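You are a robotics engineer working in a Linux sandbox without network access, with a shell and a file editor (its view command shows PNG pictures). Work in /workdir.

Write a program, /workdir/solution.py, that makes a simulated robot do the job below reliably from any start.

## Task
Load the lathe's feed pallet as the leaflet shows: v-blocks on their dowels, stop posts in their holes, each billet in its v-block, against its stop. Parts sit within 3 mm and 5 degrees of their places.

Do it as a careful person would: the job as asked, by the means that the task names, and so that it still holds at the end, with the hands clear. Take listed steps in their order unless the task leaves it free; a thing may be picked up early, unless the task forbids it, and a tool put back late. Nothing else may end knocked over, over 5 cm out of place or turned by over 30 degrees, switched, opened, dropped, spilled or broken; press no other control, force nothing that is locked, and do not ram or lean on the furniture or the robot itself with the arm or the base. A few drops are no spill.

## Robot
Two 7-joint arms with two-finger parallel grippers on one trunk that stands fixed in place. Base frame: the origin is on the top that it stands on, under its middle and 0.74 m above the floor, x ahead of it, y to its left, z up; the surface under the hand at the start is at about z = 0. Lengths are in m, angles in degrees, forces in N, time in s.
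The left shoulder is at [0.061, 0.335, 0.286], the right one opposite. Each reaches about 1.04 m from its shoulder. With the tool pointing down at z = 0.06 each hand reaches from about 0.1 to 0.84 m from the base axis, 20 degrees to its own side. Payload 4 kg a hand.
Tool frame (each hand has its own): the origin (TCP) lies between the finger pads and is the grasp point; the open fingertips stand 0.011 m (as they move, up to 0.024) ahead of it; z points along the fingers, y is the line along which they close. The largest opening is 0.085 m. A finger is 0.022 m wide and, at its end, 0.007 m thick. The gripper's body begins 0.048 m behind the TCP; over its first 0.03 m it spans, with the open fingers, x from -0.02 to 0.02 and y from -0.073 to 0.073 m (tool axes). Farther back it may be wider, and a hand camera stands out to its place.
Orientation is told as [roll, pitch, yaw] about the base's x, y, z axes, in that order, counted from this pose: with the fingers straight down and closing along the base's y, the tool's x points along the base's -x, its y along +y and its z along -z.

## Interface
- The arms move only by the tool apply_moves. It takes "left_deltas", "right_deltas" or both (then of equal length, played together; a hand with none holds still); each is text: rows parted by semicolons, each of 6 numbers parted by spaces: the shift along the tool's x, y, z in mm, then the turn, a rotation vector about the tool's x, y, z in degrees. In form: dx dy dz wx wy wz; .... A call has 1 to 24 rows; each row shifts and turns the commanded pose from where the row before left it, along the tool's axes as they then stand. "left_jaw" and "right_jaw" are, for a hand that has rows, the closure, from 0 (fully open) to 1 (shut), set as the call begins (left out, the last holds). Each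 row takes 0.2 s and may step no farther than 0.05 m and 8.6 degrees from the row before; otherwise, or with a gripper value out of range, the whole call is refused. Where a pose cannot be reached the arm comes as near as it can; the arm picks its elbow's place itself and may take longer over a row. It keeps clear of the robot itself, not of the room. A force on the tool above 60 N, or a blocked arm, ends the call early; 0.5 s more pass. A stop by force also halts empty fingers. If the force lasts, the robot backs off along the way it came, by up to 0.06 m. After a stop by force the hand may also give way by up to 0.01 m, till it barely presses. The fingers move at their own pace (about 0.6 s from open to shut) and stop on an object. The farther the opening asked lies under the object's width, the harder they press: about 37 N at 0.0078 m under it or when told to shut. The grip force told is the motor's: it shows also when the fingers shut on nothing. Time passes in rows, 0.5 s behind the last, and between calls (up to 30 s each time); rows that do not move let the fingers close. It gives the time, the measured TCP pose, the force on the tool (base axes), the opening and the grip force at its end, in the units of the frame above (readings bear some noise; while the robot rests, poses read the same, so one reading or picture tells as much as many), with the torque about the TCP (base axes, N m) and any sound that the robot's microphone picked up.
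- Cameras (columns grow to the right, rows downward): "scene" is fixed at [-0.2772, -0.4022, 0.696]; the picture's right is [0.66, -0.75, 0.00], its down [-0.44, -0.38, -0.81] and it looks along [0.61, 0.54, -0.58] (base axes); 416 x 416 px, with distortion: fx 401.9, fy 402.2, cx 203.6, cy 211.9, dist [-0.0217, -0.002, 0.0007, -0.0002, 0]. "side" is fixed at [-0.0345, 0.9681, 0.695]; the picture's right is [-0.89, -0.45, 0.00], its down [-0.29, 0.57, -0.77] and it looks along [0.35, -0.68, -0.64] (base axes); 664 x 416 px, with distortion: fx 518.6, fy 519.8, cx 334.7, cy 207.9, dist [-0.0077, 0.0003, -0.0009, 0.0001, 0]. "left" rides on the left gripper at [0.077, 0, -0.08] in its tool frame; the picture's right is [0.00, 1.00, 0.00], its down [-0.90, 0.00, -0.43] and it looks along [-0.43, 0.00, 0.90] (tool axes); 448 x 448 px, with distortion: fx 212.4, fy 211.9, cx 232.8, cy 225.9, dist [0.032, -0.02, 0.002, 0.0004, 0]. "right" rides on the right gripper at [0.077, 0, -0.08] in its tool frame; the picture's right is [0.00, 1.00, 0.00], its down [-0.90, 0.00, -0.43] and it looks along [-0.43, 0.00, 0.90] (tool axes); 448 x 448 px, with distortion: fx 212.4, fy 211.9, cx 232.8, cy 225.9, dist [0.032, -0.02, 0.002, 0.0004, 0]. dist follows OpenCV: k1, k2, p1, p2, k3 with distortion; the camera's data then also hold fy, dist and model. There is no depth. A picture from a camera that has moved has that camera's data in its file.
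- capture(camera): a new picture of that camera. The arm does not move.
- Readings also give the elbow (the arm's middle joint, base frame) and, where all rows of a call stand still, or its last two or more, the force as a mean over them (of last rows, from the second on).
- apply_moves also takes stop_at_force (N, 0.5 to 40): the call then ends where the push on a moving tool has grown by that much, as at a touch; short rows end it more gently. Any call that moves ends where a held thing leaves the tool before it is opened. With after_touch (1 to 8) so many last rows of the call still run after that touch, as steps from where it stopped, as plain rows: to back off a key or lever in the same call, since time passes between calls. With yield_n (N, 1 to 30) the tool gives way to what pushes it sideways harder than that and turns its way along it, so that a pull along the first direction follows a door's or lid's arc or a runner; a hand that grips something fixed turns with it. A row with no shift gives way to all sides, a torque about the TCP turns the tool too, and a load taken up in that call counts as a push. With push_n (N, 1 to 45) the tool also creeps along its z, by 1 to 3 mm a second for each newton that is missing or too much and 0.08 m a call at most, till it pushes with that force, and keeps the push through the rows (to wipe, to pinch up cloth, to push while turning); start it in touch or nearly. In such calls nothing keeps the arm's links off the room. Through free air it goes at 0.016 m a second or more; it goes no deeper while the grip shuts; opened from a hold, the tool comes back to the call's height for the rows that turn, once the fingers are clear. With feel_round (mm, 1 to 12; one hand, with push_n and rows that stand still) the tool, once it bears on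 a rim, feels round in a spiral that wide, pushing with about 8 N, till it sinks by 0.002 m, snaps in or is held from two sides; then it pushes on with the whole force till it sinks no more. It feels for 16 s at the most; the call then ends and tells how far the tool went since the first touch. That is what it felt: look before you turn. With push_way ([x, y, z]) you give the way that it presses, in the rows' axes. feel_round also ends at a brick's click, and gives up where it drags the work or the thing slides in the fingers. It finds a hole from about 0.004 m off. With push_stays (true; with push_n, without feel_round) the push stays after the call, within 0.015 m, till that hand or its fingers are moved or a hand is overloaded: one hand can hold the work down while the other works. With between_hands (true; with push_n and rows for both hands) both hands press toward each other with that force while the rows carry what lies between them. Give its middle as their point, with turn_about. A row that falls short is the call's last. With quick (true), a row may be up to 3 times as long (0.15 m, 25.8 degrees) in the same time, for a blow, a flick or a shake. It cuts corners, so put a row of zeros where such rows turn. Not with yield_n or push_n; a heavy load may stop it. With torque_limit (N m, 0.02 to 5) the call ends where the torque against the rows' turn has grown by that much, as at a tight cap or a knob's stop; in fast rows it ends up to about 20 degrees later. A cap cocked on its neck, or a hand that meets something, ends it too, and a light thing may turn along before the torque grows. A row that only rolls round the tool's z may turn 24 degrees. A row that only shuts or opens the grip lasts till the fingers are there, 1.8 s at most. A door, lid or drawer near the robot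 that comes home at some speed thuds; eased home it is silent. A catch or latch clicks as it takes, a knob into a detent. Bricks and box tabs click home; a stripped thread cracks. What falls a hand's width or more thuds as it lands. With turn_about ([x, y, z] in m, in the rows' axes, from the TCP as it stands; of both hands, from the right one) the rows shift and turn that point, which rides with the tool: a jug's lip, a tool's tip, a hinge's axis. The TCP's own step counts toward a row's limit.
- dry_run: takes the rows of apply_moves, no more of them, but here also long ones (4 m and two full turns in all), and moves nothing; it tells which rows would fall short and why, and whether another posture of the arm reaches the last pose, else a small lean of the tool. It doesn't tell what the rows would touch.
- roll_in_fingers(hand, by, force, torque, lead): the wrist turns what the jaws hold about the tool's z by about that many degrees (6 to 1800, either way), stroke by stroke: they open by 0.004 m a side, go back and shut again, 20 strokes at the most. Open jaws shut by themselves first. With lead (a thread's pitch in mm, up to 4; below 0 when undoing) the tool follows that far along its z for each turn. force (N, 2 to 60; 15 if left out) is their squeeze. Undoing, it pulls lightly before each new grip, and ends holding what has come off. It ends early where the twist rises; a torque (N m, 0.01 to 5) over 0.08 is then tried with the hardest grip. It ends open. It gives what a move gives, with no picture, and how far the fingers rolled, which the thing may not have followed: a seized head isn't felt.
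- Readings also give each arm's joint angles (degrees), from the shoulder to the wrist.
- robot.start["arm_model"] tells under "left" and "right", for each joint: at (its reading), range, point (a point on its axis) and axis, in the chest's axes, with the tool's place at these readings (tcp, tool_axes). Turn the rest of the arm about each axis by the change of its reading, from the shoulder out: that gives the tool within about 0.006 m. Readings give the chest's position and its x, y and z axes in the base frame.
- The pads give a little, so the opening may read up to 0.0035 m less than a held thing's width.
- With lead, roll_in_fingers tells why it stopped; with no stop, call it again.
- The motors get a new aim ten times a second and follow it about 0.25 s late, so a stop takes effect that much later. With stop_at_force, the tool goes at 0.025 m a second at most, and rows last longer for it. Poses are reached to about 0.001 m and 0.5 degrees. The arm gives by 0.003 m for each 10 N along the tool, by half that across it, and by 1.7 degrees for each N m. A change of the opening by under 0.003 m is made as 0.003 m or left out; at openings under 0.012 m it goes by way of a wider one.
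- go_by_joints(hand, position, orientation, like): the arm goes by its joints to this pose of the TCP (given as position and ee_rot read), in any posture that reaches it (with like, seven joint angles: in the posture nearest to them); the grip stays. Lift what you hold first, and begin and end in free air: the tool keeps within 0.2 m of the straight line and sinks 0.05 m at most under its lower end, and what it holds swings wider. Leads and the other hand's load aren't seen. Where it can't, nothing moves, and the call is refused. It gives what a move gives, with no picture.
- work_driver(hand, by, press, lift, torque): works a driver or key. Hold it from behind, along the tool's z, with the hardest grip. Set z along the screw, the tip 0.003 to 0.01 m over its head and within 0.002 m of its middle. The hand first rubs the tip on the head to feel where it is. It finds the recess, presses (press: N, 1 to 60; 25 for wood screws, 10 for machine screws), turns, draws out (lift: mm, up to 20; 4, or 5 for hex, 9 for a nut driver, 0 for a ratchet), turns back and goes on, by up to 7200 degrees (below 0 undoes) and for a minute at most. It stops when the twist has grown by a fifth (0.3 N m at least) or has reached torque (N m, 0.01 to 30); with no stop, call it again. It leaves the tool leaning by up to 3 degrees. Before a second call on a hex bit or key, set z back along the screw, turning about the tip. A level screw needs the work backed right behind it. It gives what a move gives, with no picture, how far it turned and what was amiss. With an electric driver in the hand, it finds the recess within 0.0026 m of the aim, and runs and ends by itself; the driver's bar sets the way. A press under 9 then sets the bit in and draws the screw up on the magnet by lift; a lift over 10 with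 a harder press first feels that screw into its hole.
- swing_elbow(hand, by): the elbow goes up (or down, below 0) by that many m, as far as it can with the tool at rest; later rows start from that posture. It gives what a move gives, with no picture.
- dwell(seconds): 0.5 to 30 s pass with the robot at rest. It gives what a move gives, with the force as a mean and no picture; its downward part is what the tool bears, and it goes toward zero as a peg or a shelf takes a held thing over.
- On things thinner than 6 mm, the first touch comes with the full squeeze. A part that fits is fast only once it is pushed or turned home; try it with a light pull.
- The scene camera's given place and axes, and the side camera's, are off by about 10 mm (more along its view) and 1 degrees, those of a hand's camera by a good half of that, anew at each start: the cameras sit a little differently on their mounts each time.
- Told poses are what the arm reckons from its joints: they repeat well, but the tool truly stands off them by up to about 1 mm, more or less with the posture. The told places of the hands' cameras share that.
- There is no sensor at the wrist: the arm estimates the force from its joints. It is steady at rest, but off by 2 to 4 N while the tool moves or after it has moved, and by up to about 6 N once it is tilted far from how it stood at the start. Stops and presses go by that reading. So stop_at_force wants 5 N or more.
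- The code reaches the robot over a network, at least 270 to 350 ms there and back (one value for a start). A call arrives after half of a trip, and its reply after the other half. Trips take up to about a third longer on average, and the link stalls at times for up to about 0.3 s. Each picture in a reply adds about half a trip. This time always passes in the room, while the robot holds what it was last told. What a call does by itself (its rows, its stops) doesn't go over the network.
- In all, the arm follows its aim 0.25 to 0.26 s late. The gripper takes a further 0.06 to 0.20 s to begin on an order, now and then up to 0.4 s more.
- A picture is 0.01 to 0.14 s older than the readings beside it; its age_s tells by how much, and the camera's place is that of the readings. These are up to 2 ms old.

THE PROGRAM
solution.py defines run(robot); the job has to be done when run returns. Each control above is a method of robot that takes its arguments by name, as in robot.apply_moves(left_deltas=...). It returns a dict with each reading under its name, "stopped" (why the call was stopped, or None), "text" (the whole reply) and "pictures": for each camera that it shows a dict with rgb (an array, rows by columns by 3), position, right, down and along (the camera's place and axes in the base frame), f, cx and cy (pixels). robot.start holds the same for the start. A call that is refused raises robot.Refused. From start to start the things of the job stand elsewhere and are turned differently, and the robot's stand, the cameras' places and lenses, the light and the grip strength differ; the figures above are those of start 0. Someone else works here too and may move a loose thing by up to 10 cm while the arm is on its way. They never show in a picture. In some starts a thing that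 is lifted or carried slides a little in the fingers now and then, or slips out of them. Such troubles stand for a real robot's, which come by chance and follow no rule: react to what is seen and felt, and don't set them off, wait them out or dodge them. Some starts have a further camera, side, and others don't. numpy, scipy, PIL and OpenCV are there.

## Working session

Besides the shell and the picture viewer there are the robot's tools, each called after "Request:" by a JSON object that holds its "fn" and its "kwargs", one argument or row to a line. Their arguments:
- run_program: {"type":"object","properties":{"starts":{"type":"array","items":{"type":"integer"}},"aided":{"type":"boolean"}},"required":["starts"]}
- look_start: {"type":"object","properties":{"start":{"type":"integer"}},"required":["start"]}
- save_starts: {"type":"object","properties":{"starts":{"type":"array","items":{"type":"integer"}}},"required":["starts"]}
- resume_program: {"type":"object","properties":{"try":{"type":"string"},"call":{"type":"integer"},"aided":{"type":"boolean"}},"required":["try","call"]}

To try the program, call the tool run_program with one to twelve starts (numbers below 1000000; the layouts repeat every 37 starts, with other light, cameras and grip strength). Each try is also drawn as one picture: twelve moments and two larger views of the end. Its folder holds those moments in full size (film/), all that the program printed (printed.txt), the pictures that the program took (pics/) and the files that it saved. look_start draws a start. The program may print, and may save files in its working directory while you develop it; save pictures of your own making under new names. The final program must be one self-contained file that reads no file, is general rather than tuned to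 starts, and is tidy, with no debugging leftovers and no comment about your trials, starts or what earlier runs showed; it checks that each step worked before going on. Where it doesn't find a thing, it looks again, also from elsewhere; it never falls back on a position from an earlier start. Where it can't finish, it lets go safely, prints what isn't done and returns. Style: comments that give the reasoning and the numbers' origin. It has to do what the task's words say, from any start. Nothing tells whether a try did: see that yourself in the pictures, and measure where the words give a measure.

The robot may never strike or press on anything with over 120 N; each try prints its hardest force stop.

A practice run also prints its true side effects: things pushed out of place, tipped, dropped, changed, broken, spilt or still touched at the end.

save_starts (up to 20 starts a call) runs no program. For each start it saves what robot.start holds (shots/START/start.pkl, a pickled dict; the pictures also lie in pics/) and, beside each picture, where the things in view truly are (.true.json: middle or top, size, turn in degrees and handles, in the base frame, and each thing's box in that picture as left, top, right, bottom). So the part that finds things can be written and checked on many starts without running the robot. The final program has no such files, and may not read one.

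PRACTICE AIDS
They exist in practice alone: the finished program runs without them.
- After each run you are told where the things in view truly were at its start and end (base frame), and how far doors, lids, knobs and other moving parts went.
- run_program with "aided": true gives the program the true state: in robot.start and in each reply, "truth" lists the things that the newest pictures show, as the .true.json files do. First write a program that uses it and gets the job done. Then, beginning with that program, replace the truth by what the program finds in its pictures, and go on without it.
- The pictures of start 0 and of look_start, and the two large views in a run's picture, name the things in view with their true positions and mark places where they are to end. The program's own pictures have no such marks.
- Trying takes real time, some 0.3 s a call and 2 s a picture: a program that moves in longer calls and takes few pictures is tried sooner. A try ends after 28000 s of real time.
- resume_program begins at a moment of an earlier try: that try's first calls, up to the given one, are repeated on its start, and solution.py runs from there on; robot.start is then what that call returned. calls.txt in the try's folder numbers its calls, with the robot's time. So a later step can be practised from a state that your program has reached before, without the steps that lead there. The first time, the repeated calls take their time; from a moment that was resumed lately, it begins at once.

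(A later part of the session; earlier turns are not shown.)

```bash
cd /workdir; cat dev/parts/d_view.py dev/parts/e_arm.py
```

```text
# -------------------------------------------------------------------- seeing

# The hand camera in the tool frame as the robot tells it; calibrate() finds the true offset.
CAMERA = shift(0.0772, 0, -0.080) @ turn(-25.52 * Y) @ turn(90 * Z)


class Camera:
    """What is learnt about a hand camera; its views share it, so that it holds for older ones too."""

    def __init__(self):
        self.mount = CAMERA             # its pose in the tool frame
        self.bench = np.zeros(3)        # the bench top's tones in its pictures


class View:
    """A hand camera's picture, with where the hand stood."""

    def __init__(self, picture, gap, camera):
        told = shift(picture["position"])
        axes = np.array([picture[k] for k in ("right", "down", "along")], float).T
        told[:3, :3] = Rotation.from_matrix(axes).as_matrix()
        self.hand = told @ inv(CAMERA)
        self.camera = camera
        self.fingers = finger_shape(round(gap * 1000))
        self.focal = np.array([picture["f"], picture.get("fy", picture["f"])])
        self.centre = np.array([picture["cx"], picture["cy"]])
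        self.dist = np.array(picture.get("dist", np.zeros(5)), float)
        self.rgb = cv2.GaussianBlur(np.asarray(picture["rgb"], np.float32), (0, 0), 0.5)
        # The gripper's body fills the picture from 36 degrees under its middle on.
        self.size = np.array([self.rgb.shape[1], min(self.rgb.shape[0], int(picture["cy"] + 0.73 * picture["f"]))])

    @property
    def eye(self):
        return self.hand @ self.camera.mount

    def pixels(self, points):
        """Where points of the camera's frame show."""
        x, y = (points[:, :2] / np.maximum(points[:, 2:], 1e-3)).T
        k1, k2, p1, p2, k3 = self.dist
        r = np.minimum(x * x + y * y, 2.5)          # the lens model holds only within the picture
        gain = 1 + r * (k1 + r * (k2 + r * k3))
        return self.centre + self.focal * np.c_[x * gain + 2 * p1 * x * y + p2 * (r + 2 * x * x),
                                                y * gain + 2 * p2 * x * y + p1 * (r + 2 * y * y)]

    def project(self, points):
        return self.pixels(carry(inv(self.eye), points))

    def sees(self, points, others=()):
        """Which points of the base frame are in the picture and not behind fingers or others."""
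        uv = self.project(points)
        seen = ((uv > 3) & (uv < self.size - 4)).all(1)
        eye = self.eye[:3, 3]
        for shape, T in [(self.fingers, self.hand), *others]:
            # only sight lines that pass through the thing's bounding sphere need the exact test
            toward, rays = carry(T, shape.middle) - eye, points - eye
            along = np.clip(rays @ toward / (rays * rays).sum(1), 0, 1)
            near = seen & (norm(rays * along[:, None] - toward, axis=1) < shape.radius + 0.002)
            if near.any():
                back = inv(T)
                seen[near] = ~shape.hides(carry(back, eye), carry(back, points[near]), 0.0012)
        return seen

    def open_pixels(self, others):
        """1 in the picture, but 0 on the fingers and on others."""
        mask = np.ones(self.size[::-1], np.uint8)
        for shape, T in [(self.fingers, self.hand), *others]:
            for skin in shape.skins:
                points = carry(inv(self.eye) @ T, skin)
                points = points[points[:, 2] > 0.1 * norm(points, axis=1)]      # those before the lens
                if len(points):
                    cv2.fillConvexPoly(mask, cv2.convexHull(self.pixels(points).astype(np.int32)), 0)
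        return cv2.erode(mask, np.ones((5, 5)), borderValue=0).astype(np.float32)


def sample(image, uv):
    """Image values at positions given as an array of rows by columns by 2."""
    return cv2.remap(image, np.asarray(uv, np.float32), None, cv2.INTER_LINEAR, None, cv2.BORDER_REPLICATE)


STEP = 0.5          # pixels between the samples across an edge
FEW = 15            # fewer visible edge points than this do not fix a pose


def edge_profiles(view, shape, placed, steps, others, reach):
    """Contrast across each visible model edge, and how each parameter would move that edge.

    placed is the shape's pose in the camera's frame; steps are the same after a
    small change of each parameter in turn.
    """
    eye = inv(placed)[:3, 3]
    edges = shape.outline(eye)
    edges = edges[~shape.hides(eye, edges[:, :3], -0.0005)]
    edges = edges[view.sees(carry(view.eye @ placed, edges[:, :3]), others)]
    if not len(edges):
        return np.empty((0, int(2 * reach / STEP) + 1)), np.empty((0, len(steps)))
    points = edges[:, :3]
    uv = view.pixels(carry(placed, points))
    along = unit(view.pixels(carry(placed, points + 1e-4 * edges[:, 3:6])) - uv)
    across = along[:, ::-1] * [1, -1]
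    sign = np.sign(((view.pixels(carry(placed, points + 1e-4 * edges[:, 6:])) - uv) * across).sum(1))
    offsets = np.arange(-reach - 3.5, reach + 3.5 + STEP / 2, STEP)
    line = uv[:, None] + offsets[:, None] * across[:, None]
    colours = sum(sample(view.rgb, line + k * along[:, None]) for k in (-1, 0, 1)) / 3
    # The rise over 2 pixels, less a share of the rise over 7, so that soft shadows and highlights drop out.
    rise = colours[:, 9:-5] - colours[:, 5:-9] - 0.22 * (colours[:, 14:] - colours[:, :-14])
    # Contrast is judged against the local brightness, so that dim and bright pictures read alike.
    contrast = norm(rise, axis=2) / (norm(colours, axis=2).mean(1, keepdims=True) + 60)
    contrast[sign[:, None] * rise.sum(2) < 0] = 0
    moves = np.array([((view.pixels(carry(T, points)) - uv) * across).sum(1) for T in steps]).T
    return contrast, moves


def strength(contrast):
    """0 for picture grain, near 1 for any real edge, so that no single edge outvotes the rest."""
    return contrast ** 2 / (contrast ** 2 + 0.035 ** 2)


def peaks(contrast):
    """Strength of the edges in each profile: 0 except where the contrast is greatest."""
    return np.where(contrast >= maximum_filter(contrast, (1, 3)), strength(contrast), 0)


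def best_guesses(contrast, moves, x, spread):
    """The three best different steps from x: many random ones, each pulled onto its nearest edges."""
    votes, rows = peaks(contrast).astype(np.float32), np.arange(len(contrast))
    offsets = STEP * (np.arange(votes.shape[1], dtype=np.float32) - votes.shape[1] // 2)
    tries = spread * np.random.default_rng(0).normal(size=(1500, len(x)))
    tries[0] = 0
    products = (moves[:, :, None] * moves[:, None]).reshape(len(moves), -1)
    for width, keep in ((max(2, offsets[-1] / 8), 150), (1.5, 60), (1.0, 30)):
        pulls = votes[:, None] * np.exp(-0.5 * ((offsets[:, None] - offsets) / width) ** 2)
        worth, nearest = pulls.max(2), offsets[pulls.argmax(2)]
        worth[:, [0, -1]] = 0
        for _ in range(3):
            index = np.clip(np.rint((tries @ moves.T - offsets[0]) / STEP), 0, len(offsets) - 1).astype(int)
            order = np.argsort(0.002 * ((x + tries) ** 2).sum(1) - worth[rows, index].mean(1))[:keep]
            weight, aim = worth[rows, index[order]] ** 2 / width ** 2, nearest[rows, index[order]]
            normal = (weight @ products).reshape(-1, len(x), len(x)) + np.eye(len(x))
            tries = np.linalg.solve(normal, ((weight * aim) @ moves - x)[..., None])[..., 0]
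        shifts = tries @ moves.T
        twin = np.triu(cdist(shifts, shifts) < 0.7 * np.sqrt(len(moves)), 1).any(0)
        tries = tries[~twin]
    return tries[:3]


def fit_edges(views, shape, place, count, others=(), search=True):
    """Fit parameters so that the shape's edges fall on edges of the pictures.

    place(parameters, view) is the shape's pose in that camera's frame.  The
    parameters are scaled so that 1 is their expected size.  Returns them and their
    support: the share of the visible edge points that found an edge, about 0.3 by chance.
    """
    def measure(x, reach):
        parts = [edge_profiles(v, shape, place(x, v), [place(x + 0.01 * e, v) for e in np.eye(count)],
                               others, reach) for v in views]
        return np.vstack([p[0] for p in parts]), np.vstack([p[1] for p in parts]) / 0.01

    def guesses(x, spread):
        moves = measure(x, 1)[1]
        if len(moves) < FEW:
            return []
        contrast, moves = measure(x, int(np.clip(2.5 * spread * np.median(norm(moves, axis=1)), 4, 30)))
        return list(x + best_guesses(contrast, moves, x, spread))

    def polish(x):
        for width in (1.2, 0.7, 0.5):
            contrast, moves = measure(x, 3)
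            if len(moves) < FEW:
                return x, 0.0
            before, here, after = contrast[:, :-2], contrast[:, 1:-1], contrast[:, 2:]
            offset = STEP * (np.arange(here.shape[1]) + 1
                             + (after - before) / np.maximum(2 * (2 * here - before - after), 1e-6)) - 3
            weight = peaks(contrast)[:, 1:-1]
            pick = (np.arange(len(here)), (weight / (1 + (offset / (2 * width)) ** 2)).argmax(1))
            offset, weight = np.clip(offset[pick], -4, 4), weight[pick]
            step = np.zeros(count)
            for _ in range(4):
                w = weight / (1 + ((offset - moves @ step) / width) ** 2) ** 2
                step = np.linalg.solve(moves.T @ (w[:, None] * moves) + np.eye(count), moves.T @ (w * offset) - x)
            x = x + step
        return x, np.mean(weight * np.exp(-((offset - moves @ step) / 1.3) ** 2))

    # The profiles hold only near where they were taken, so the search is repeated from its best result.
    fits = [polish(np.zeros(count))]
    for spread in (1.2, 0.5) if search else ():
        start = fits[0][0] if spread < 1 else np.zeros(count)
        fits += [polish(x) for x in guesses(start, spread)[:3 if spread > 1 else 1]]
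        fits.sort(key=lambda fit: 0.002 * fit[0] @ fit[0] - fit[1])
    return fits[0]


def fit_pose(views, shape, start, doubt, others=(), search=True, axes=None):
    """Refine a pose.  doubt is its uncertainty along and about axes (the base's if left out)."""
    if not views:
        return start, 0.0
    free = np.flatnonzero(doubt)
    scale = np.diag(doubt)[free]
    frame = np.eye(4) if axes is None else axes.copy()
    frame[:3, 3] = carry(start, shape.middle)
    rest = inv(frame) @ start

    def moved(x):
        return frame @ untwist(x @ scale) @ rest

    back = {view: inv(view.eye) for view in views}
    x, support = fit_edges(views, shape, lambda x, v: back[v] @ moved(x), len(free), others, search)
    return moved(x), support


def fit_mount(views, shape, pose):
    """Where a camera sits on its hand, from its pictures of one level thing: (mount, pose, support).

    The told place is off by some 5 mm and 0.5 degrees, and by up to 20 mm along the view.
    """
    scale = np.array([0.005, 0.005, 0.006, 0.6, 0.6, 0.6, 0.004, 0.004, 0.0005, 1])
    best = (CAMERA, pose, 0)
    for along in (0, 0.012, -0.012, 0.022, -0.022):
        def moved(x, start=CAMERA @ shift(along * Z)):
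            return start @ untwist((x * scale)[:6]), pose @ untwist(np.r_[(x * scale)[6:9], 0, 0, x[9]])

        x, support = fit_edges(views, shape, lambda x, v: inv(v.hand @ moved(x)[0]) @ moved(x)[1], len(scale))
        if support > best[2]:
            best = (*moved(x), support)
        if support > 0.72:
            break
    return best


# ------------------------------------------------------------------ the arms
# The lengths are those of robot.start["arm_model"].

SHOULDER = {"left": np.array([0.06, 0.33, 0.2857]), "right": np.array([0.06, -0.33, 0.2857])}
MIRROR = {"left": 1, "right": -1}
OTHER = {"left": "right", "right": "left"}
UPPER_ARM, FOREARM, HAND = 0.4208, 0.3143, 0.3095
OPEN = 0.0853                           # the gap at a closure of 0; it falls in proportion
DOWN = np.diag([-1.0, 1, -1, 1])        # the tool's axes at roll, pitch and yaw 0
ROD = Shape(drum(0.06, -0.03, 0.35))    # about one link of an arm


class Trouble(Exception):
    """A step did not work as planned; the job goes on from what the pictures show."""


def posture(side, T):
    """Joint angles, elbow and wrist for a tool pose, with the elbow straight up."""
    shoulder, fingers, s = SHOULDER[side], T[:3, 2], MIRROR[side]
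    wrist = T[:3, 3] - HAND * fingers
    reach, out = norm(wrist - shoulder), unit(wrist - shoulder)
    hinge = unit(np.cross(Z, out))
    cosine = np.clip((UPPER_ARM ** 2 + reach ** 2 - FOREARM ** 2) / (2 * UPPER_ARM * reach), -1, 1)
    upper = cosine * out + np.sqrt(1 - cosine ** 2) * np.cross(out, hinge)
    elbow = shoulder + UPPER_ARM * upper
    fore = unit(wrist - elbow)
    bend = unit(np.cross(fore, fingers))
    angles = [-s * heading(out), angle_about(Z, upper, hinge), 0, angle_about(upper, fore, hinge),
              s * angle_about(hinge, bend, fore), angle_about(fore, fingers, bend),
              s * angle_about(-bend, T[:3, 1], fingers)]
    return np.array(angles), elbow, wrist


def strain(side, T):
    """0 for an easy pose, 1 at the edge of the joints' ranges, more where it is out of reach.

    The edges lie a little inside the ranges, and away from a straight elbow or
    wrist, where the arm could not move the tool in every direction.
    """
    q = posture(side, T)[0]
    return max(0, (abs(q[0]) - 140) / 25, (q[3] - 128) / 14, (45 - q[3]) / 27, (abs(q[4]) - 90) / 60,
               (q[5] - 100) / 13, (30 - q[5]) / 16, (abs(q[6]) - 135) / 33)


def to_polar(side, T):
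    """A pose as: the wrist's radius and bearing from the shoulder, the TCP's height, the
    tool's lean (a level rotation vector) and its spin, both seen along that bearing.

    Paths that are straight in these numbers stay within reach and never wind
    the last joint through its stop, which lies at a spin of 0 and 360.
    """
    angles, _, wrist = posture(side, T)
    out = wrist - SHOULDER[side]
    seen = turn(-heading(out) * Z) @ T
    lean = unit(np.cross(-Z, seen[:3, 2])) * np.degrees(np.arccos(np.clip(-seen[2, 2], -1, 1)))
    about = 180 - MIRROR[side] * angles[6]
    spin = about + wrap(heading((turn(-lean) @ seen @ DOWN)[:, 0]) - about)
    return np.array([norm(out[:2]), heading(out), T[2, 3], lean[0], lean[1], spin])


def from_polar(side, polar):
    radius, bearing, height, lean_x, lean_y, spin = polar
    swing = turn(bearing * Z)
    T = swing @ turn([lean_x, lean_y, 0]) @ turn(spin * Z) @ DOWN
    T[:3, 3] = SHOULDER[side] + radius * swing[:3, 0] + HAND * T[:3, 2]
    T[2, 3] = height
    return T


def pointing(side, point, height, spin):
    """A pose at a height that points the tool at a point of the bench, with the wrist within easy reach."""
    out = (point - SHOULDER[side])[:2]
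    radius = np.clip(norm(out), 0.32, 0.60)
    lean = np.degrees(np.arctan2(norm(out) - radius, height + HAND))
    return from_polar(side, (radius, heading(out), height, 0, -lean, spin))


def polar_path(side, stops, step):
    """Poses through the polar stops, at most step and 7 degrees apart (a row may have 8.6)."""
    poses = [from_polar(side, stops[0])]
    for a, b in zip(stops, stops[1:]):
        for count in itertools.count(1):
            leg = [from_polar(side, a + (b - a) * k / count) for k in range(count + 1)]
            gaps = np.array([apart(p, q) for p, q in zip(leg, leg[1:])])
            if (gaps <= (step, 7)).all():
                break
        poses += leg[1:] if gaps.max() > 1e-6 else []
    return poses[1:]


def link_points(side, T):
    """Points along the middle of the upper arm and the forearm.

    The arm picks its elbow's place itself: between straight up and swung
    outward, the farther the higher the last joint reads, by 40 degrees at most.
    """
    angles, elbow, wrist = posture(side, T)
    shoulder = SHOULDER[side]
    swing = -MIRROR[side] * np.clip(12 + 0.2 * angles[6], 0, 40) * unit(wrist - shoulder)
    elbows = (elbow, shoulder + carry(turn(swing), elbow - shoulder))
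    return np.vstack([np.r_[np.linspace(shoulder, e, 8)[4:], np.linspace(e, wrist, 7)[1:]] for e in elbows])


def arm_body(side, T):
    """An arm at a tool pose, as obstacles for the other one."""
    _, elbow, wrist = posture(side, T)
    ways = [unit(end - elbow) for end in (SHOULDER[side], wrist)]
    return [(hand_shape(85), T)] + [(ROD, shift(elbow) @ turn(180 * unit(way + Z))) for way in ways]


class Arm:
    """One arm, its gripper and its camera."""

    def __init__(self, robot, side):
        self.robot, self.side = robot, side
        self.camera = Camera()
        self.load = None                # the thing in the fingers
        self.grip = None                # its pose in the tool frame
        self.width = None               # and its width between the pads
        self.note(robot.start)
        self.aim = self.pose            # rows count from the commanded pose, so it is kept track of

    def note(self, reply):
        def reading(name):
            return np.array(reply[f"{self.side}_{name}"], float)
        self.pose = shift(reading("position"))
        self.pose[:3, :3] = Rotation.from_euler("xyz", reading("ee_rot"), degrees=True).as_matrix()
        self.pose = self.pose @ DOWN
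        self.gap = float(reading("finger_gap"))
        self.elbow = reading("elbow")
        self.stopped = reply.get("stopped")

    def follow(self, poses, gap=None, **options):
        """Go through poses, one row each.  Returns False where the call was stopped."""
        if gap is not None:
            options[f"{self.side}_jaw"] = float(np.clip(1 - gap / OPEN, 0, 1))
        for first in range(0, len(poses), 24):
            part = poses[first:first + 24]
            rows = [twist(inv(a) @ b) * [1000, 1000, 1000, 1, 1, 1] for a, b in zip([self.aim, *part], part)]
            options[f"{self.side}_deltas"] = ";".join(" ".join(f"{v:.3f}" for v in row) for row in rows)
            try:
                self.note(self.robot.apply_moves(**options))
            except self.robot.Refused as refusal:
                raise Trouble(f"a move of the {self.side} hand was refused: {refusal}") from refusal
            if self.stopped:
                self.aim = self.pose
                return False
            self.aim = part[-1]
        return True

    def line(self, goal, step=0.02, gap=None, **options):
        """Go straight to goal, and come to rest there."""
        way = twist(inv(self.aim) @ goal)
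        count = int(max(norm(way[:3]) / step, norm(way[3:]) / 6)) + 1
        poses = [self.aim @ untwist(way * k / count) for k in range(1, count + 1)]
        return self.follow(poses + [goal], gap, **options)

    def reach(self, goal, within=0.003):
        """Go straight to goal through free air, making up for the joints' friction and the load's weight."""
        for _ in range(4):
            distance, angle = apart(self.pose, goal)
            if distance < within and angle < 900 * within:      # 0.4 degrees are as good as 0.45 mm
                return
            self.aim = self.pose
            if not self.line(goal, 0.012):
                raise Trouble(f"the {self.side} hand was {self.stopped}")
        if apart(self.pose, goal)[0] > 0.004:
            raise Trouble(f"the {self.side} hand fell short")

    def fingers(self, gap):
        """Open or close; the still rows cover the gripper's delay and travel."""
        self.follow([self.aim] * 4, gap)

    def settle(self, height):
        """Press gently on down to a height, giving way sideways, so that a taper can lead the load in."""
        self.aim = self.pose
        self.line(shift(0, 0, height - self.pose[2, 3]) @ self.pose, 0.0015, yield_n=2, stop_at_force=10)
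        self.aim = self.pose

    def feel_in(self):
        """Feel round for a hole while pressing straight down."""
        self.follow([self.aim] * 2, push_n=8, feel_round=6, push_way=(-self.pose[2, :3]).tolist())
        self.aim = self.pose

    def holding(self):
        return self.gap > self.width - 0.005 and "left the" not in (self.stopped or "")

    def swing(self, goal):
        """Go by the joints, into the posture that posture() describes."""
        orientation = Rotation.from_matrix((goal @ DOWN)[:3, :3]).as_euler("xyz", degrees=True)
        self.note(self.robot.go_by_joints(hand=self.side, position=goal[:3, 3].tolist(),
                                          orientation=orientation.tolist(),
                                          like=posture(self.side, goal)[0].tolist()))
        self.aim = self.pose

    def raise_elbow(self):
        """Put the elbow back on top, if it has swung aside by more than some 15 degrees."""
        drop = posture(self.side, self.pose)[1][2] - self.elbow[2]
        if drop > 0.01:
            with suppress(self.robot.Refused):
                self.note(self.robot.swing_elbow(hand=self.side, by=float(drop)))
                self.aim = self.pose

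    def look(self):
        return View(self.robot.capture(camera=self.side)["pictures"][self.side], self.gap, self.camera)
```

```bash
cd /workdir; cat dev/parts/f1_search.py dev/parts/f2_parts.py
```

```text
# ------------------------------------------------------------------- finding

# Ranges of log(red/green), log(green/blue) and log(brightness), each counted from the bench
# top's own, which takes out the light and the camera's colour cast.  Bare metal mirrors the
# grey bench, so it is told by its stripes instead: by how it differs from its surroundings.
COLOURS = {
    "pallet": ((-0.12, 0.08), (-0.25, -0.04), (-1.3, -0.1)),        # bluer than the shadow round it
    "wood": ((0.12, 0.45), (0.15, 0.6), (-0.6, 0.7)),
    "blue": ((-1.2, -0.22), (-1.2, -0.28), (-2, 2)),
    "green": ((-1.5, -0.35), (0.2, 1.0), (-2, 2)),
    "red": ((0.6, 2.0), (-0.2, 0.3), (-2, 2)),
    "yellow": ((-0.05, 0.45), (0.6, 3.0), (-2, 2)),
    "white": ((-0.08, 0.08), (-0.08, 0.1), (0.2, 2)),
    "brass": ((-0.02, 0.4), (0.35, 2.0), (-2, 2)),
    "copper": ((0.28, 0.8), (0.15, 0.7), (-2, 2)),
    "nylon": ((-0.06, 0.1), (-0.04, 0.16), (0.25, 2)),
    "aluminium": ((-0.09, 0.09), (-0.12, 0.08), (-1, 2)),
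    "steel": ((-0.12, 0.09), (-0.2, 0.06), (-1.2, 1)),
}
BARE_METAL = ("aluminium", "steel")


class Map:
    """Pictures laid onto a level plane, so that things show in their true size and from all sides at once.

    The plane cuts a thing that lies as in rest.  An area is a level frame and the half
    lengths of a rectangle about its origin.  Each cell is the mean of what the views show there.
    """

    cell = 0.004
    blank = 0.02        # the weight of an empty view in that mean; a steep one from 0.25 weighs 4

    def __init__(self, thing, rest, views, area, others):
        self.thing, self.shape, self.rest = thing, thing.shape, rest
        self.frame = area[0] @ shift(-area[1], -area[2], 0)
        xs, ys = np.meshgrid(*(np.arange(0, 2 * half, self.cell) for half in area[1:]))
        height = self.height()
        points = carry(self.frame, np.c_[xs.ravel(), ys.ravel(), np.full(xs.size, height)])
        total, cover = 0, self.blank
        for view in views:
            local = carry(inv(view.eye), points)
            uv = view.pixels(local).reshape(*xs.shape, 2)
            # near and steep sight counts most
            weight = (view.eye[2, 3] - height) ** 2 / norm(local, axis=1) ** 3 * (local[:, 2] > 0.02)
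            weight = weight.reshape(xs.shape) * sample(view.open_pixels(others), uv)
            total, cover = total + weight * self.read(sample(view.rgb, uv), weight > 0, view.camera), cover + weight
        self.layers = (total / cover).astype(np.float32)

    def height(self):
        return carry(self.rest, self.shape.middle)[2]

    def colour_fit(self, rgb, camera):
        """From 0 to 1, how far each cell has the thing's colour; and its brightness over the bench's."""
        low, high = np.array(COLOURS[self.thing.colour]).T
        tone = tones(rgb) - camera.bench
        tone[rgb.min(2) > 235] = (0, 0, 0.5)        # where the picture burns out, it is white
        return np.clip(0.5 + np.minimum(tone - low, high - tone) / (0.05, 0.05, 0.15), 0, 1).prod(2), tone[..., 2]

    def footprint(self, pose):
        half = int(self.shape.radius / self.cell) + 8
        inside = np.zeros((2 * half + 1, 2 * half + 1), np.uint8)
        for solid in self.shape.solids:
            corners = (solid - self.shape.middle) @ pose[:2, :3].T / self.cell + half
            cv2.fillConvexPoly(inside, cv2.convexHull(np.rint(corners).astype(np.int32)), 1)
        return inside

    def match(self, pose):
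        """Near 1 where the map shows the thing so placed; 0 on an even ground."""
        pose = inv(self.frame) @ pose
        centre = tuple(carry(pose, self.shape.middle)[:2] / self.cell)
        return sum(float((cv2.getRectSubPix(layer, weights.shape, centre) * weights).sum())
                   for layer, weights in zip(self.layers, self.stencil(pose)))

    def spots(self, count):
        """The poses that match best, turned any way."""
        turns = [turn(yaw * Z) @ self.rest for yaw in np.arange(0, 180, 4 if self.shape.radius > 0.1 else 10)]
        matches = np.array([sum(cv2.filter2D(layer, -1, weights, borderType=cv2.BORDER_CONSTANT)
                                for layer, weights in zip(self.layers, self.stencil(pose))) for pose in turns])
        best = matches.max(0)
        tops = np.argwhere((best == maximum_filter(best, round(0.036 / self.cell)))
                           & (best > max(0.12, 0.6 * best.max())))
        spots = []
        for row, column in sorted(tops, key=lambda top: -best[tuple(top)])[:count]:
            pose = turns[matches[:, row, column].argmax()]
            x, y, _ = carry(pose, self.shape.middle)
            spots.append(self.frame @ shift(column * self.cell - x, row * self.cell - y, 0) @ pose)
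        return spots


class ColourMap(Map):
    """Tells, from 0 to 1, how far the views agree that a cell has the thing's colour."""

    least = 0.22        # the score of chance edges on a good match

    def read(self, rgb, seen, camera):
        fits, brightness = self.colour_fit(rgb, camera)
        if self.thing.colour in BARE_METAL:
            level = np.where(seen, np.clip(128 + 80 * brightness, 0, 255), 128).astype(np.uint8)
            above = (level.astype(float) - cv2.medianBlur(level, 25)) / 80
            # a shadow is only dark; metal has a highlight within its width
            fits *= np.clip(abs(above) / 0.15 - 0.3, 0, 1) * np.clip(maximum_filter(fits * above, 7) / 0.2, 0, 1)
        return fits[None]

    def stencil(self, pose):
        """Weights that average over the footprint, less the average over a band round it."""
        inside = self.footprint(pose)
        band = cv2.dilate(inside, np.ones((9, 9))) - cv2.dilate(inside, np.ones((3, 3)))
        return [inside / inside.sum() - band / band.sum()]


class OutlineMap(Map):
    """Tells where edges run, and which way.  It finds round metal things that take on the look of the ground."""

    blank = 2           # any clutter has edges, so a single view counts for less
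    least = 0.13

    @property
    def cell(self):
        return self.shape.barrel[0] / 6

    def height(self):
        """The outline is sharpest at the axis of a lying thing, and at the head of a standing one."""
        return carry(self.rest, np.outer(self.shape.barrel[1:], Z))[:, 2].max()

    @staticmethod
    def edges(image):
        """Edges as vectors up to 1 long, at twice their angle: so it is all one which side is brighter."""
        slope = np.atleast_3d(cv2.Sobel(image, -1, 1, 0) + 1j * cv2.Sobel(image, -1, 0, 1)) / 8
        field = (slope ** 2).sum(2) / ((abs(slope) ** 2).sum(2) + 0.05 ** 2)    # 0.05 is well over the grain
        return np.array([field.real, field.imag])

    def read(self, rgb, seen, camera):
        return np.r_[self.edges(np.log(rgb + 20)), [1 - self.colour_fit(rgb, camera)[0]]]

    def stencil(self, pose):
        """Weights that average along the footprint's outline.  A wrong colour on the crown counts against it."""
        inside = self.footprint(pose)
        field = self.edges(cv2.GaussianBlur(inside / np.float32(2), (0, 0), 0.7))
        crown = cv2.erode(inside, np.ones((5, 5)))      # the flanks mirror what stands beside it
        return [*field / norm(field, axis=0).sum(), -0.5 * crown / crown.sum()]


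def tones(rgb):
    red, green, blue = np.moveaxis(np.log(rgb + 4), -1, 0)
    return np.stack([red - green, green - blue, (red + green + blue) / 3], axis=-1)


def bench_tones(views):
    """The tones of the bench top: it fills most of the ground before the robot."""
    points = box(np.arange(0.05, 0.6, 0.02), np.arange(-0.25, 0.5, 0.02), (0,))
    seen = np.vstack([tones(sample(v.rgb, v.project(points[v.sees(points)])[None]))[0] for v in views])
    return np.median(seen[(cdist(seen[::10], seen) < 0.1).sum(1).argsort()[-20:] * 10], axis=0)


def best_views(views, shape, pose, others, count, least=0.2):
    """The views that show most of a thing, and largest."""
    points = carry(pose, shape.probes)
    worth = [v.sees(points, others).mean() ** 3 / norm(v.eye[:3, 3] - pose[:3, 3]) for v in views]
    return [views[k] for k in np.argsort(worth)[::-1][:count] if worth[k] > least]


def search(thing, views, area, others, rests, doubt, sift=lambda pose, support: True, rough=False, by=ColourMap):
    """Where a thing most likely is, by a kind of map and by its edges together: (score, pose or None).

    rests are the ways it may lie, each with the turns that its footprint cannot tell apart.
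    The score is the edges' support times the map's match.  Rough views, from cameras not yet calibrated,
    disagree by up to 20 mm: the edges of only one are fitted, and the map is read where they agree.
    """
    best = (by.least, None)
    for rest, yaws in rests:
        # Known things are masked out, but for the flat-topped ones that a fallen part could lie on at this height.
        level = carry(rest, thing.shape.middle)[2] + 0.008 if thing.fallen else 0
        masked = [(shape, T) for shape, T in others if shape.barrel or carry(T, shape.corners)[:, 2].max() > level]
        ground = by(thing, rest, views, area, masked)
        for spot in ground.spots(6):        # two billets give up to four patches as white as the white block
            near = best_views(views, thing.shape, spot, others, 1 if rough else 3)
            pivot = shift(carry(spot, thing.shape.middle))
            for start in [pivot @ turn(yaw * Z) @ inv(pivot) @ spot for yaw in yaws if near]:
                # Other things' edges can draw a free fit off to where it cannot be; then a tighter one is tried.
                fits = (fit_pose(near, thing.shape, start, np.multiply(doubt, k), others) for k in (1, 0.3))
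                for pose, support in itertools.islice((fit for fit in fits if sift(*fit)), 1):
                    best = max(best, (support * ground.match(spot if rough else pose), pose), key=lambda fit: fit[0])
    return best


# ------------------------------------------------------- the parts and places

class Thing:
    """Something that is looked for: its shape, its colour and where it is."""

    def __init__(self, name, colour, shape, rests):
        self.name, self.colour, self.shape = name, colour, shape
        self.rests = rests      # how it may lie on the bench, the usual way first; see search()
        self.pose = None        # in the base frame; None while it is not known
        self.fallen = False     # it may lie any way up, and on other things


class Part(Thing):
    """A thing that goes onto the pallet."""

    step = 0            # of the leaflet
    depth = 0.010       # how far past the centre of a hold the fingertips go
    lead = 0.0          # how far over its seat it first meets the pallet
    doubt = ()          # how far off a found pose may be, along and about the base's axes
    holds = ()          # (centre, closing direction, width, cost)
    spins = ()          # turns that leave it looking the same
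    faint = 0.5         # the least support with which it shows where it is expected
    maps = [ColourMap]  # how it is looked for, in turn
    stands = []         # rests at fixed heights, in which it may also be found

    def __init__(self, name, colour, shape, rests, station, y, z):
        super().__init__(name, colour, shape, rests)
        self.station = station
        self.place = shift(PITCH * (station - 2), y, PLATE_TOP + z)     # on the pallet
        self.held = self.done = False
        self.last_seen = None       # a point near which to look when the pose is lost
        self.last_rest = None       # the pose that it was taken from, or lost from
        self.tries = 0
        self.failures = []          # (side, tool pose) of grips that did not work

    def lying(self, vector):
        """Turned by a rotation vector and set on the bench."""
        return shift(0, 0, -carry(turn(vector), self.shape.corners)[:, 2].min()) @ turn(vector)

    def normal(self, pose):
        """The same pose, told in the way that the holds expect."""
        return pose

    def offset(self, seat):
        """How far it is from a seat: distance and angle."""
        angle = min(apart(self.pose, seat @ spin)[1] for spin in self.spins)
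        return norm(carry(self.pose, self.shape.middle) - carry(seat, self.shape.middle)), angle


class Block(Part):
    step, lead, doubt = 1, DOWEL_TOP - PLATE_TOP, (0.004, 0.004, 0.001, 0, 0, 12)
    spins = (np.eye(4), turn(180 * Z))
    # By its sides; by the ends of its body, in the middle or at one cheek; by its lugs.
    holds = ((GROOVE * Z, X, 0.048, 0), (0.018 * Z, Y, 0.040, 2), ((0.016, 0, 0.023), Y, 0.040, 5),
             ((-0.016, 0, 0.023), Y, 0.040, 5), (0.005 * Z, Y, 0.074, 8))

    def __init__(self, station, colour, height):
        super().__init__(f"{colour} v-block", colour, block_shape(height), [], station, BLOCK_Y, 0)
        half, whole = range(0, 180, 60), range(0, 360, 60)
        self.rests = [(np.eye(4), half), (self.lying(90 * Y), whole),
                      (self.lying(180 * Y), half), (self.lying(126 * X), whole)]


class Round(Part):
    """A part that is round about its z."""

    def normal(self, pose):
        return pose @ turn(heading(-pose[2, :2]) * Z) if abs(pose[2, 2]) < 0.8 else pose     # x points down

    def offset(self, seat):
        cosine = max(self.pose[:3, 2] @ (seat @ spin)[:3, 2] for spin in self.spins)
        return super().offset(seat)[0], np.degrees(np.arccos(np.clip(cosine, -1, 1)))

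    def end_holds(self):
        """Lying against something, it can only be taken by its ends, with the fingers set off to the free side."""
        length = self.shape.high[2] - self.shape.low[2]
        return [(self.shape.middle + off * Y, Z, length, 3 + abs(off) / 0.004)
                for off in (0, 0.005, -0.005, 0.008, -0.008) if length < 0.082]


class Post(Round):
    step, lead, doubt = 2, SPIGOT, (0.003, 0.003, 0.001, 1, 1, 0)
    faint = 0.38        # it mirrors the rack and the bench
    maps = [OutlineMap]
    # Dropped, it often lands upright: in a hole or on the bench (12 to 19 mm up), or on the rack or the pallet.
    stands = [(shift(height * Z), (0,)) for height in (0.016, 0.030)]
    spins = [turn(a * Z) for a in range(0, 360, 30)]

    def __init__(self, station, hole):
        super().__init__(f"stop post {station + 1}", "steel", post_shape(), [], station, hole, 0)
        self.rests = [(self.lying(90 * Y), (0, 180))]
        # Upright, by its upper half from any side; lying, wherever there is room.
        self.holds = [(height * Z, turn(a * Z)[:3, 0], 2 * POST_RADIUS, cost)
                      for a in range(0, 180, 30) for height, cost in ((0.039, 0), (0.028, 1))]
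        self.holds += [(height * Z, Y, 2 * POST_RADIUS, 3) for height in (0.047, 0.016, 0.005)] + self.end_holds()

    def normal(self, pose):
        """A fallen post that seems nearly upright, or nearly flat on the bench, is quite so."""
        middle, axis = carry(pose, self.shape.middle), pose[:3, 2]
        if self.fallen and axis[2] > 0.975:
            return shift(middle - self.shape.middle)
        if self.fallen and abs(axis[2]) < 0.15 and middle[2] < POST_RADIUS + 0.0045:
            return shift(*middle[:2], POST_RADIUS) @ turn(heading(axis) * Z) @ turn(90 * Y) @ shift(-self.shape.middle)
        return super().normal(pose)


class Billet(Round):
    lead, doubt = 0.008, (0.004, 0.004, 0.004, 6, 6, 4)
    faint = 0.43        # aluminium mirrors a grey bench
    maps = [ColourMap, OutlineMap]
    spins = [turn(flip * X) @ turn(roll * Z) for flip in (0, 180) for roll in (0, 18, -18)]

    def __init__(self, station, metal, length, diameter, hole, block_height):
        axis = GROOVE + diameter / np.sqrt(2)       # its height in the 90 degree groove
        super().__init__(f"{metal} billet", metal, billet_shape(length, diameter), [],
                         station, hole - POST_RADIUS - length / 2, axis)
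        self.place = self.place @ turn(90 * Z) @ turn(90 * Y)
        self.length, self.diameter = length, diameter
        self.step = 3 if hole == FAR_HOLE else 4
        self.depth = min(self.depth, axis - block_height - 0.001)       # the fingertips must clear the block
        self.rests = [(shift(0.005 * Z) @ self.lying(90 * Y), (0,))]    # on the bench, or 10 mm up on its rack
        # Metal billets weigh 0.5 kg and tip in the pads unless held near the middle; nylon weighs a third of that.
        offsets = (0, 0.012, -0.012) + ((0.03, -0.03, 0.048, -0.048) if metal == "nylon" else ())
        self.holds = [(along * Z, turn(roll * Z)[:3, 1], diameter, np.sqrt(abs(along) / 0.002) + abs(roll) / 10)
                      for along in offsets for roll in (0, 18, -18)] + self.end_holds()


def make_parts():
    parts = []
    for station, (colour, height, metal, length, diameter) in enumerate(PLAN):
        hole = FAR_HOLE if length > 0.1 else NEAR_HOLE
        parts += [Block(station, colour, height), Post(station, hole),
                  Billet(station, metal, length, diameter, hole, height)]
    return sorted(parts, key=lambda part: part.step)


RACK, LEAFLET, RING = rack_shape(), leaflet_shape(), add_ring(Shape(drum(0.0085, -0.001, 0)), 0, 0, 0)

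# The robot's own columns, and its camera pole that leans back from a foot, as the cameras show them.
ROBOT = [(Shape(drum(0.05, 0, 0.34)), shift(0.06, y, 0)) for y in (-0.33, 0.33)]
ROBOT.append((Shape(drum(0.055, 0, 0.16), np.r_[circle(0.03, 0.1, -0.02), circle(0.03, 0.8, -0.2)]), np.eye(4)))

# The post rack is screwed to the bench, so the bench is told from it, with x toward the wall.
BENCH_TOP = (shift(-0.12, 0, 0), 0.40, 0.59)
WALL = Shape(box((0.32, 0.5), (-2, 2), (0, 1.5)))
BILLET_RACK = Shape(box((-0.24, 0.07), (-0.34, -0.28), (0, 0.008)))
```

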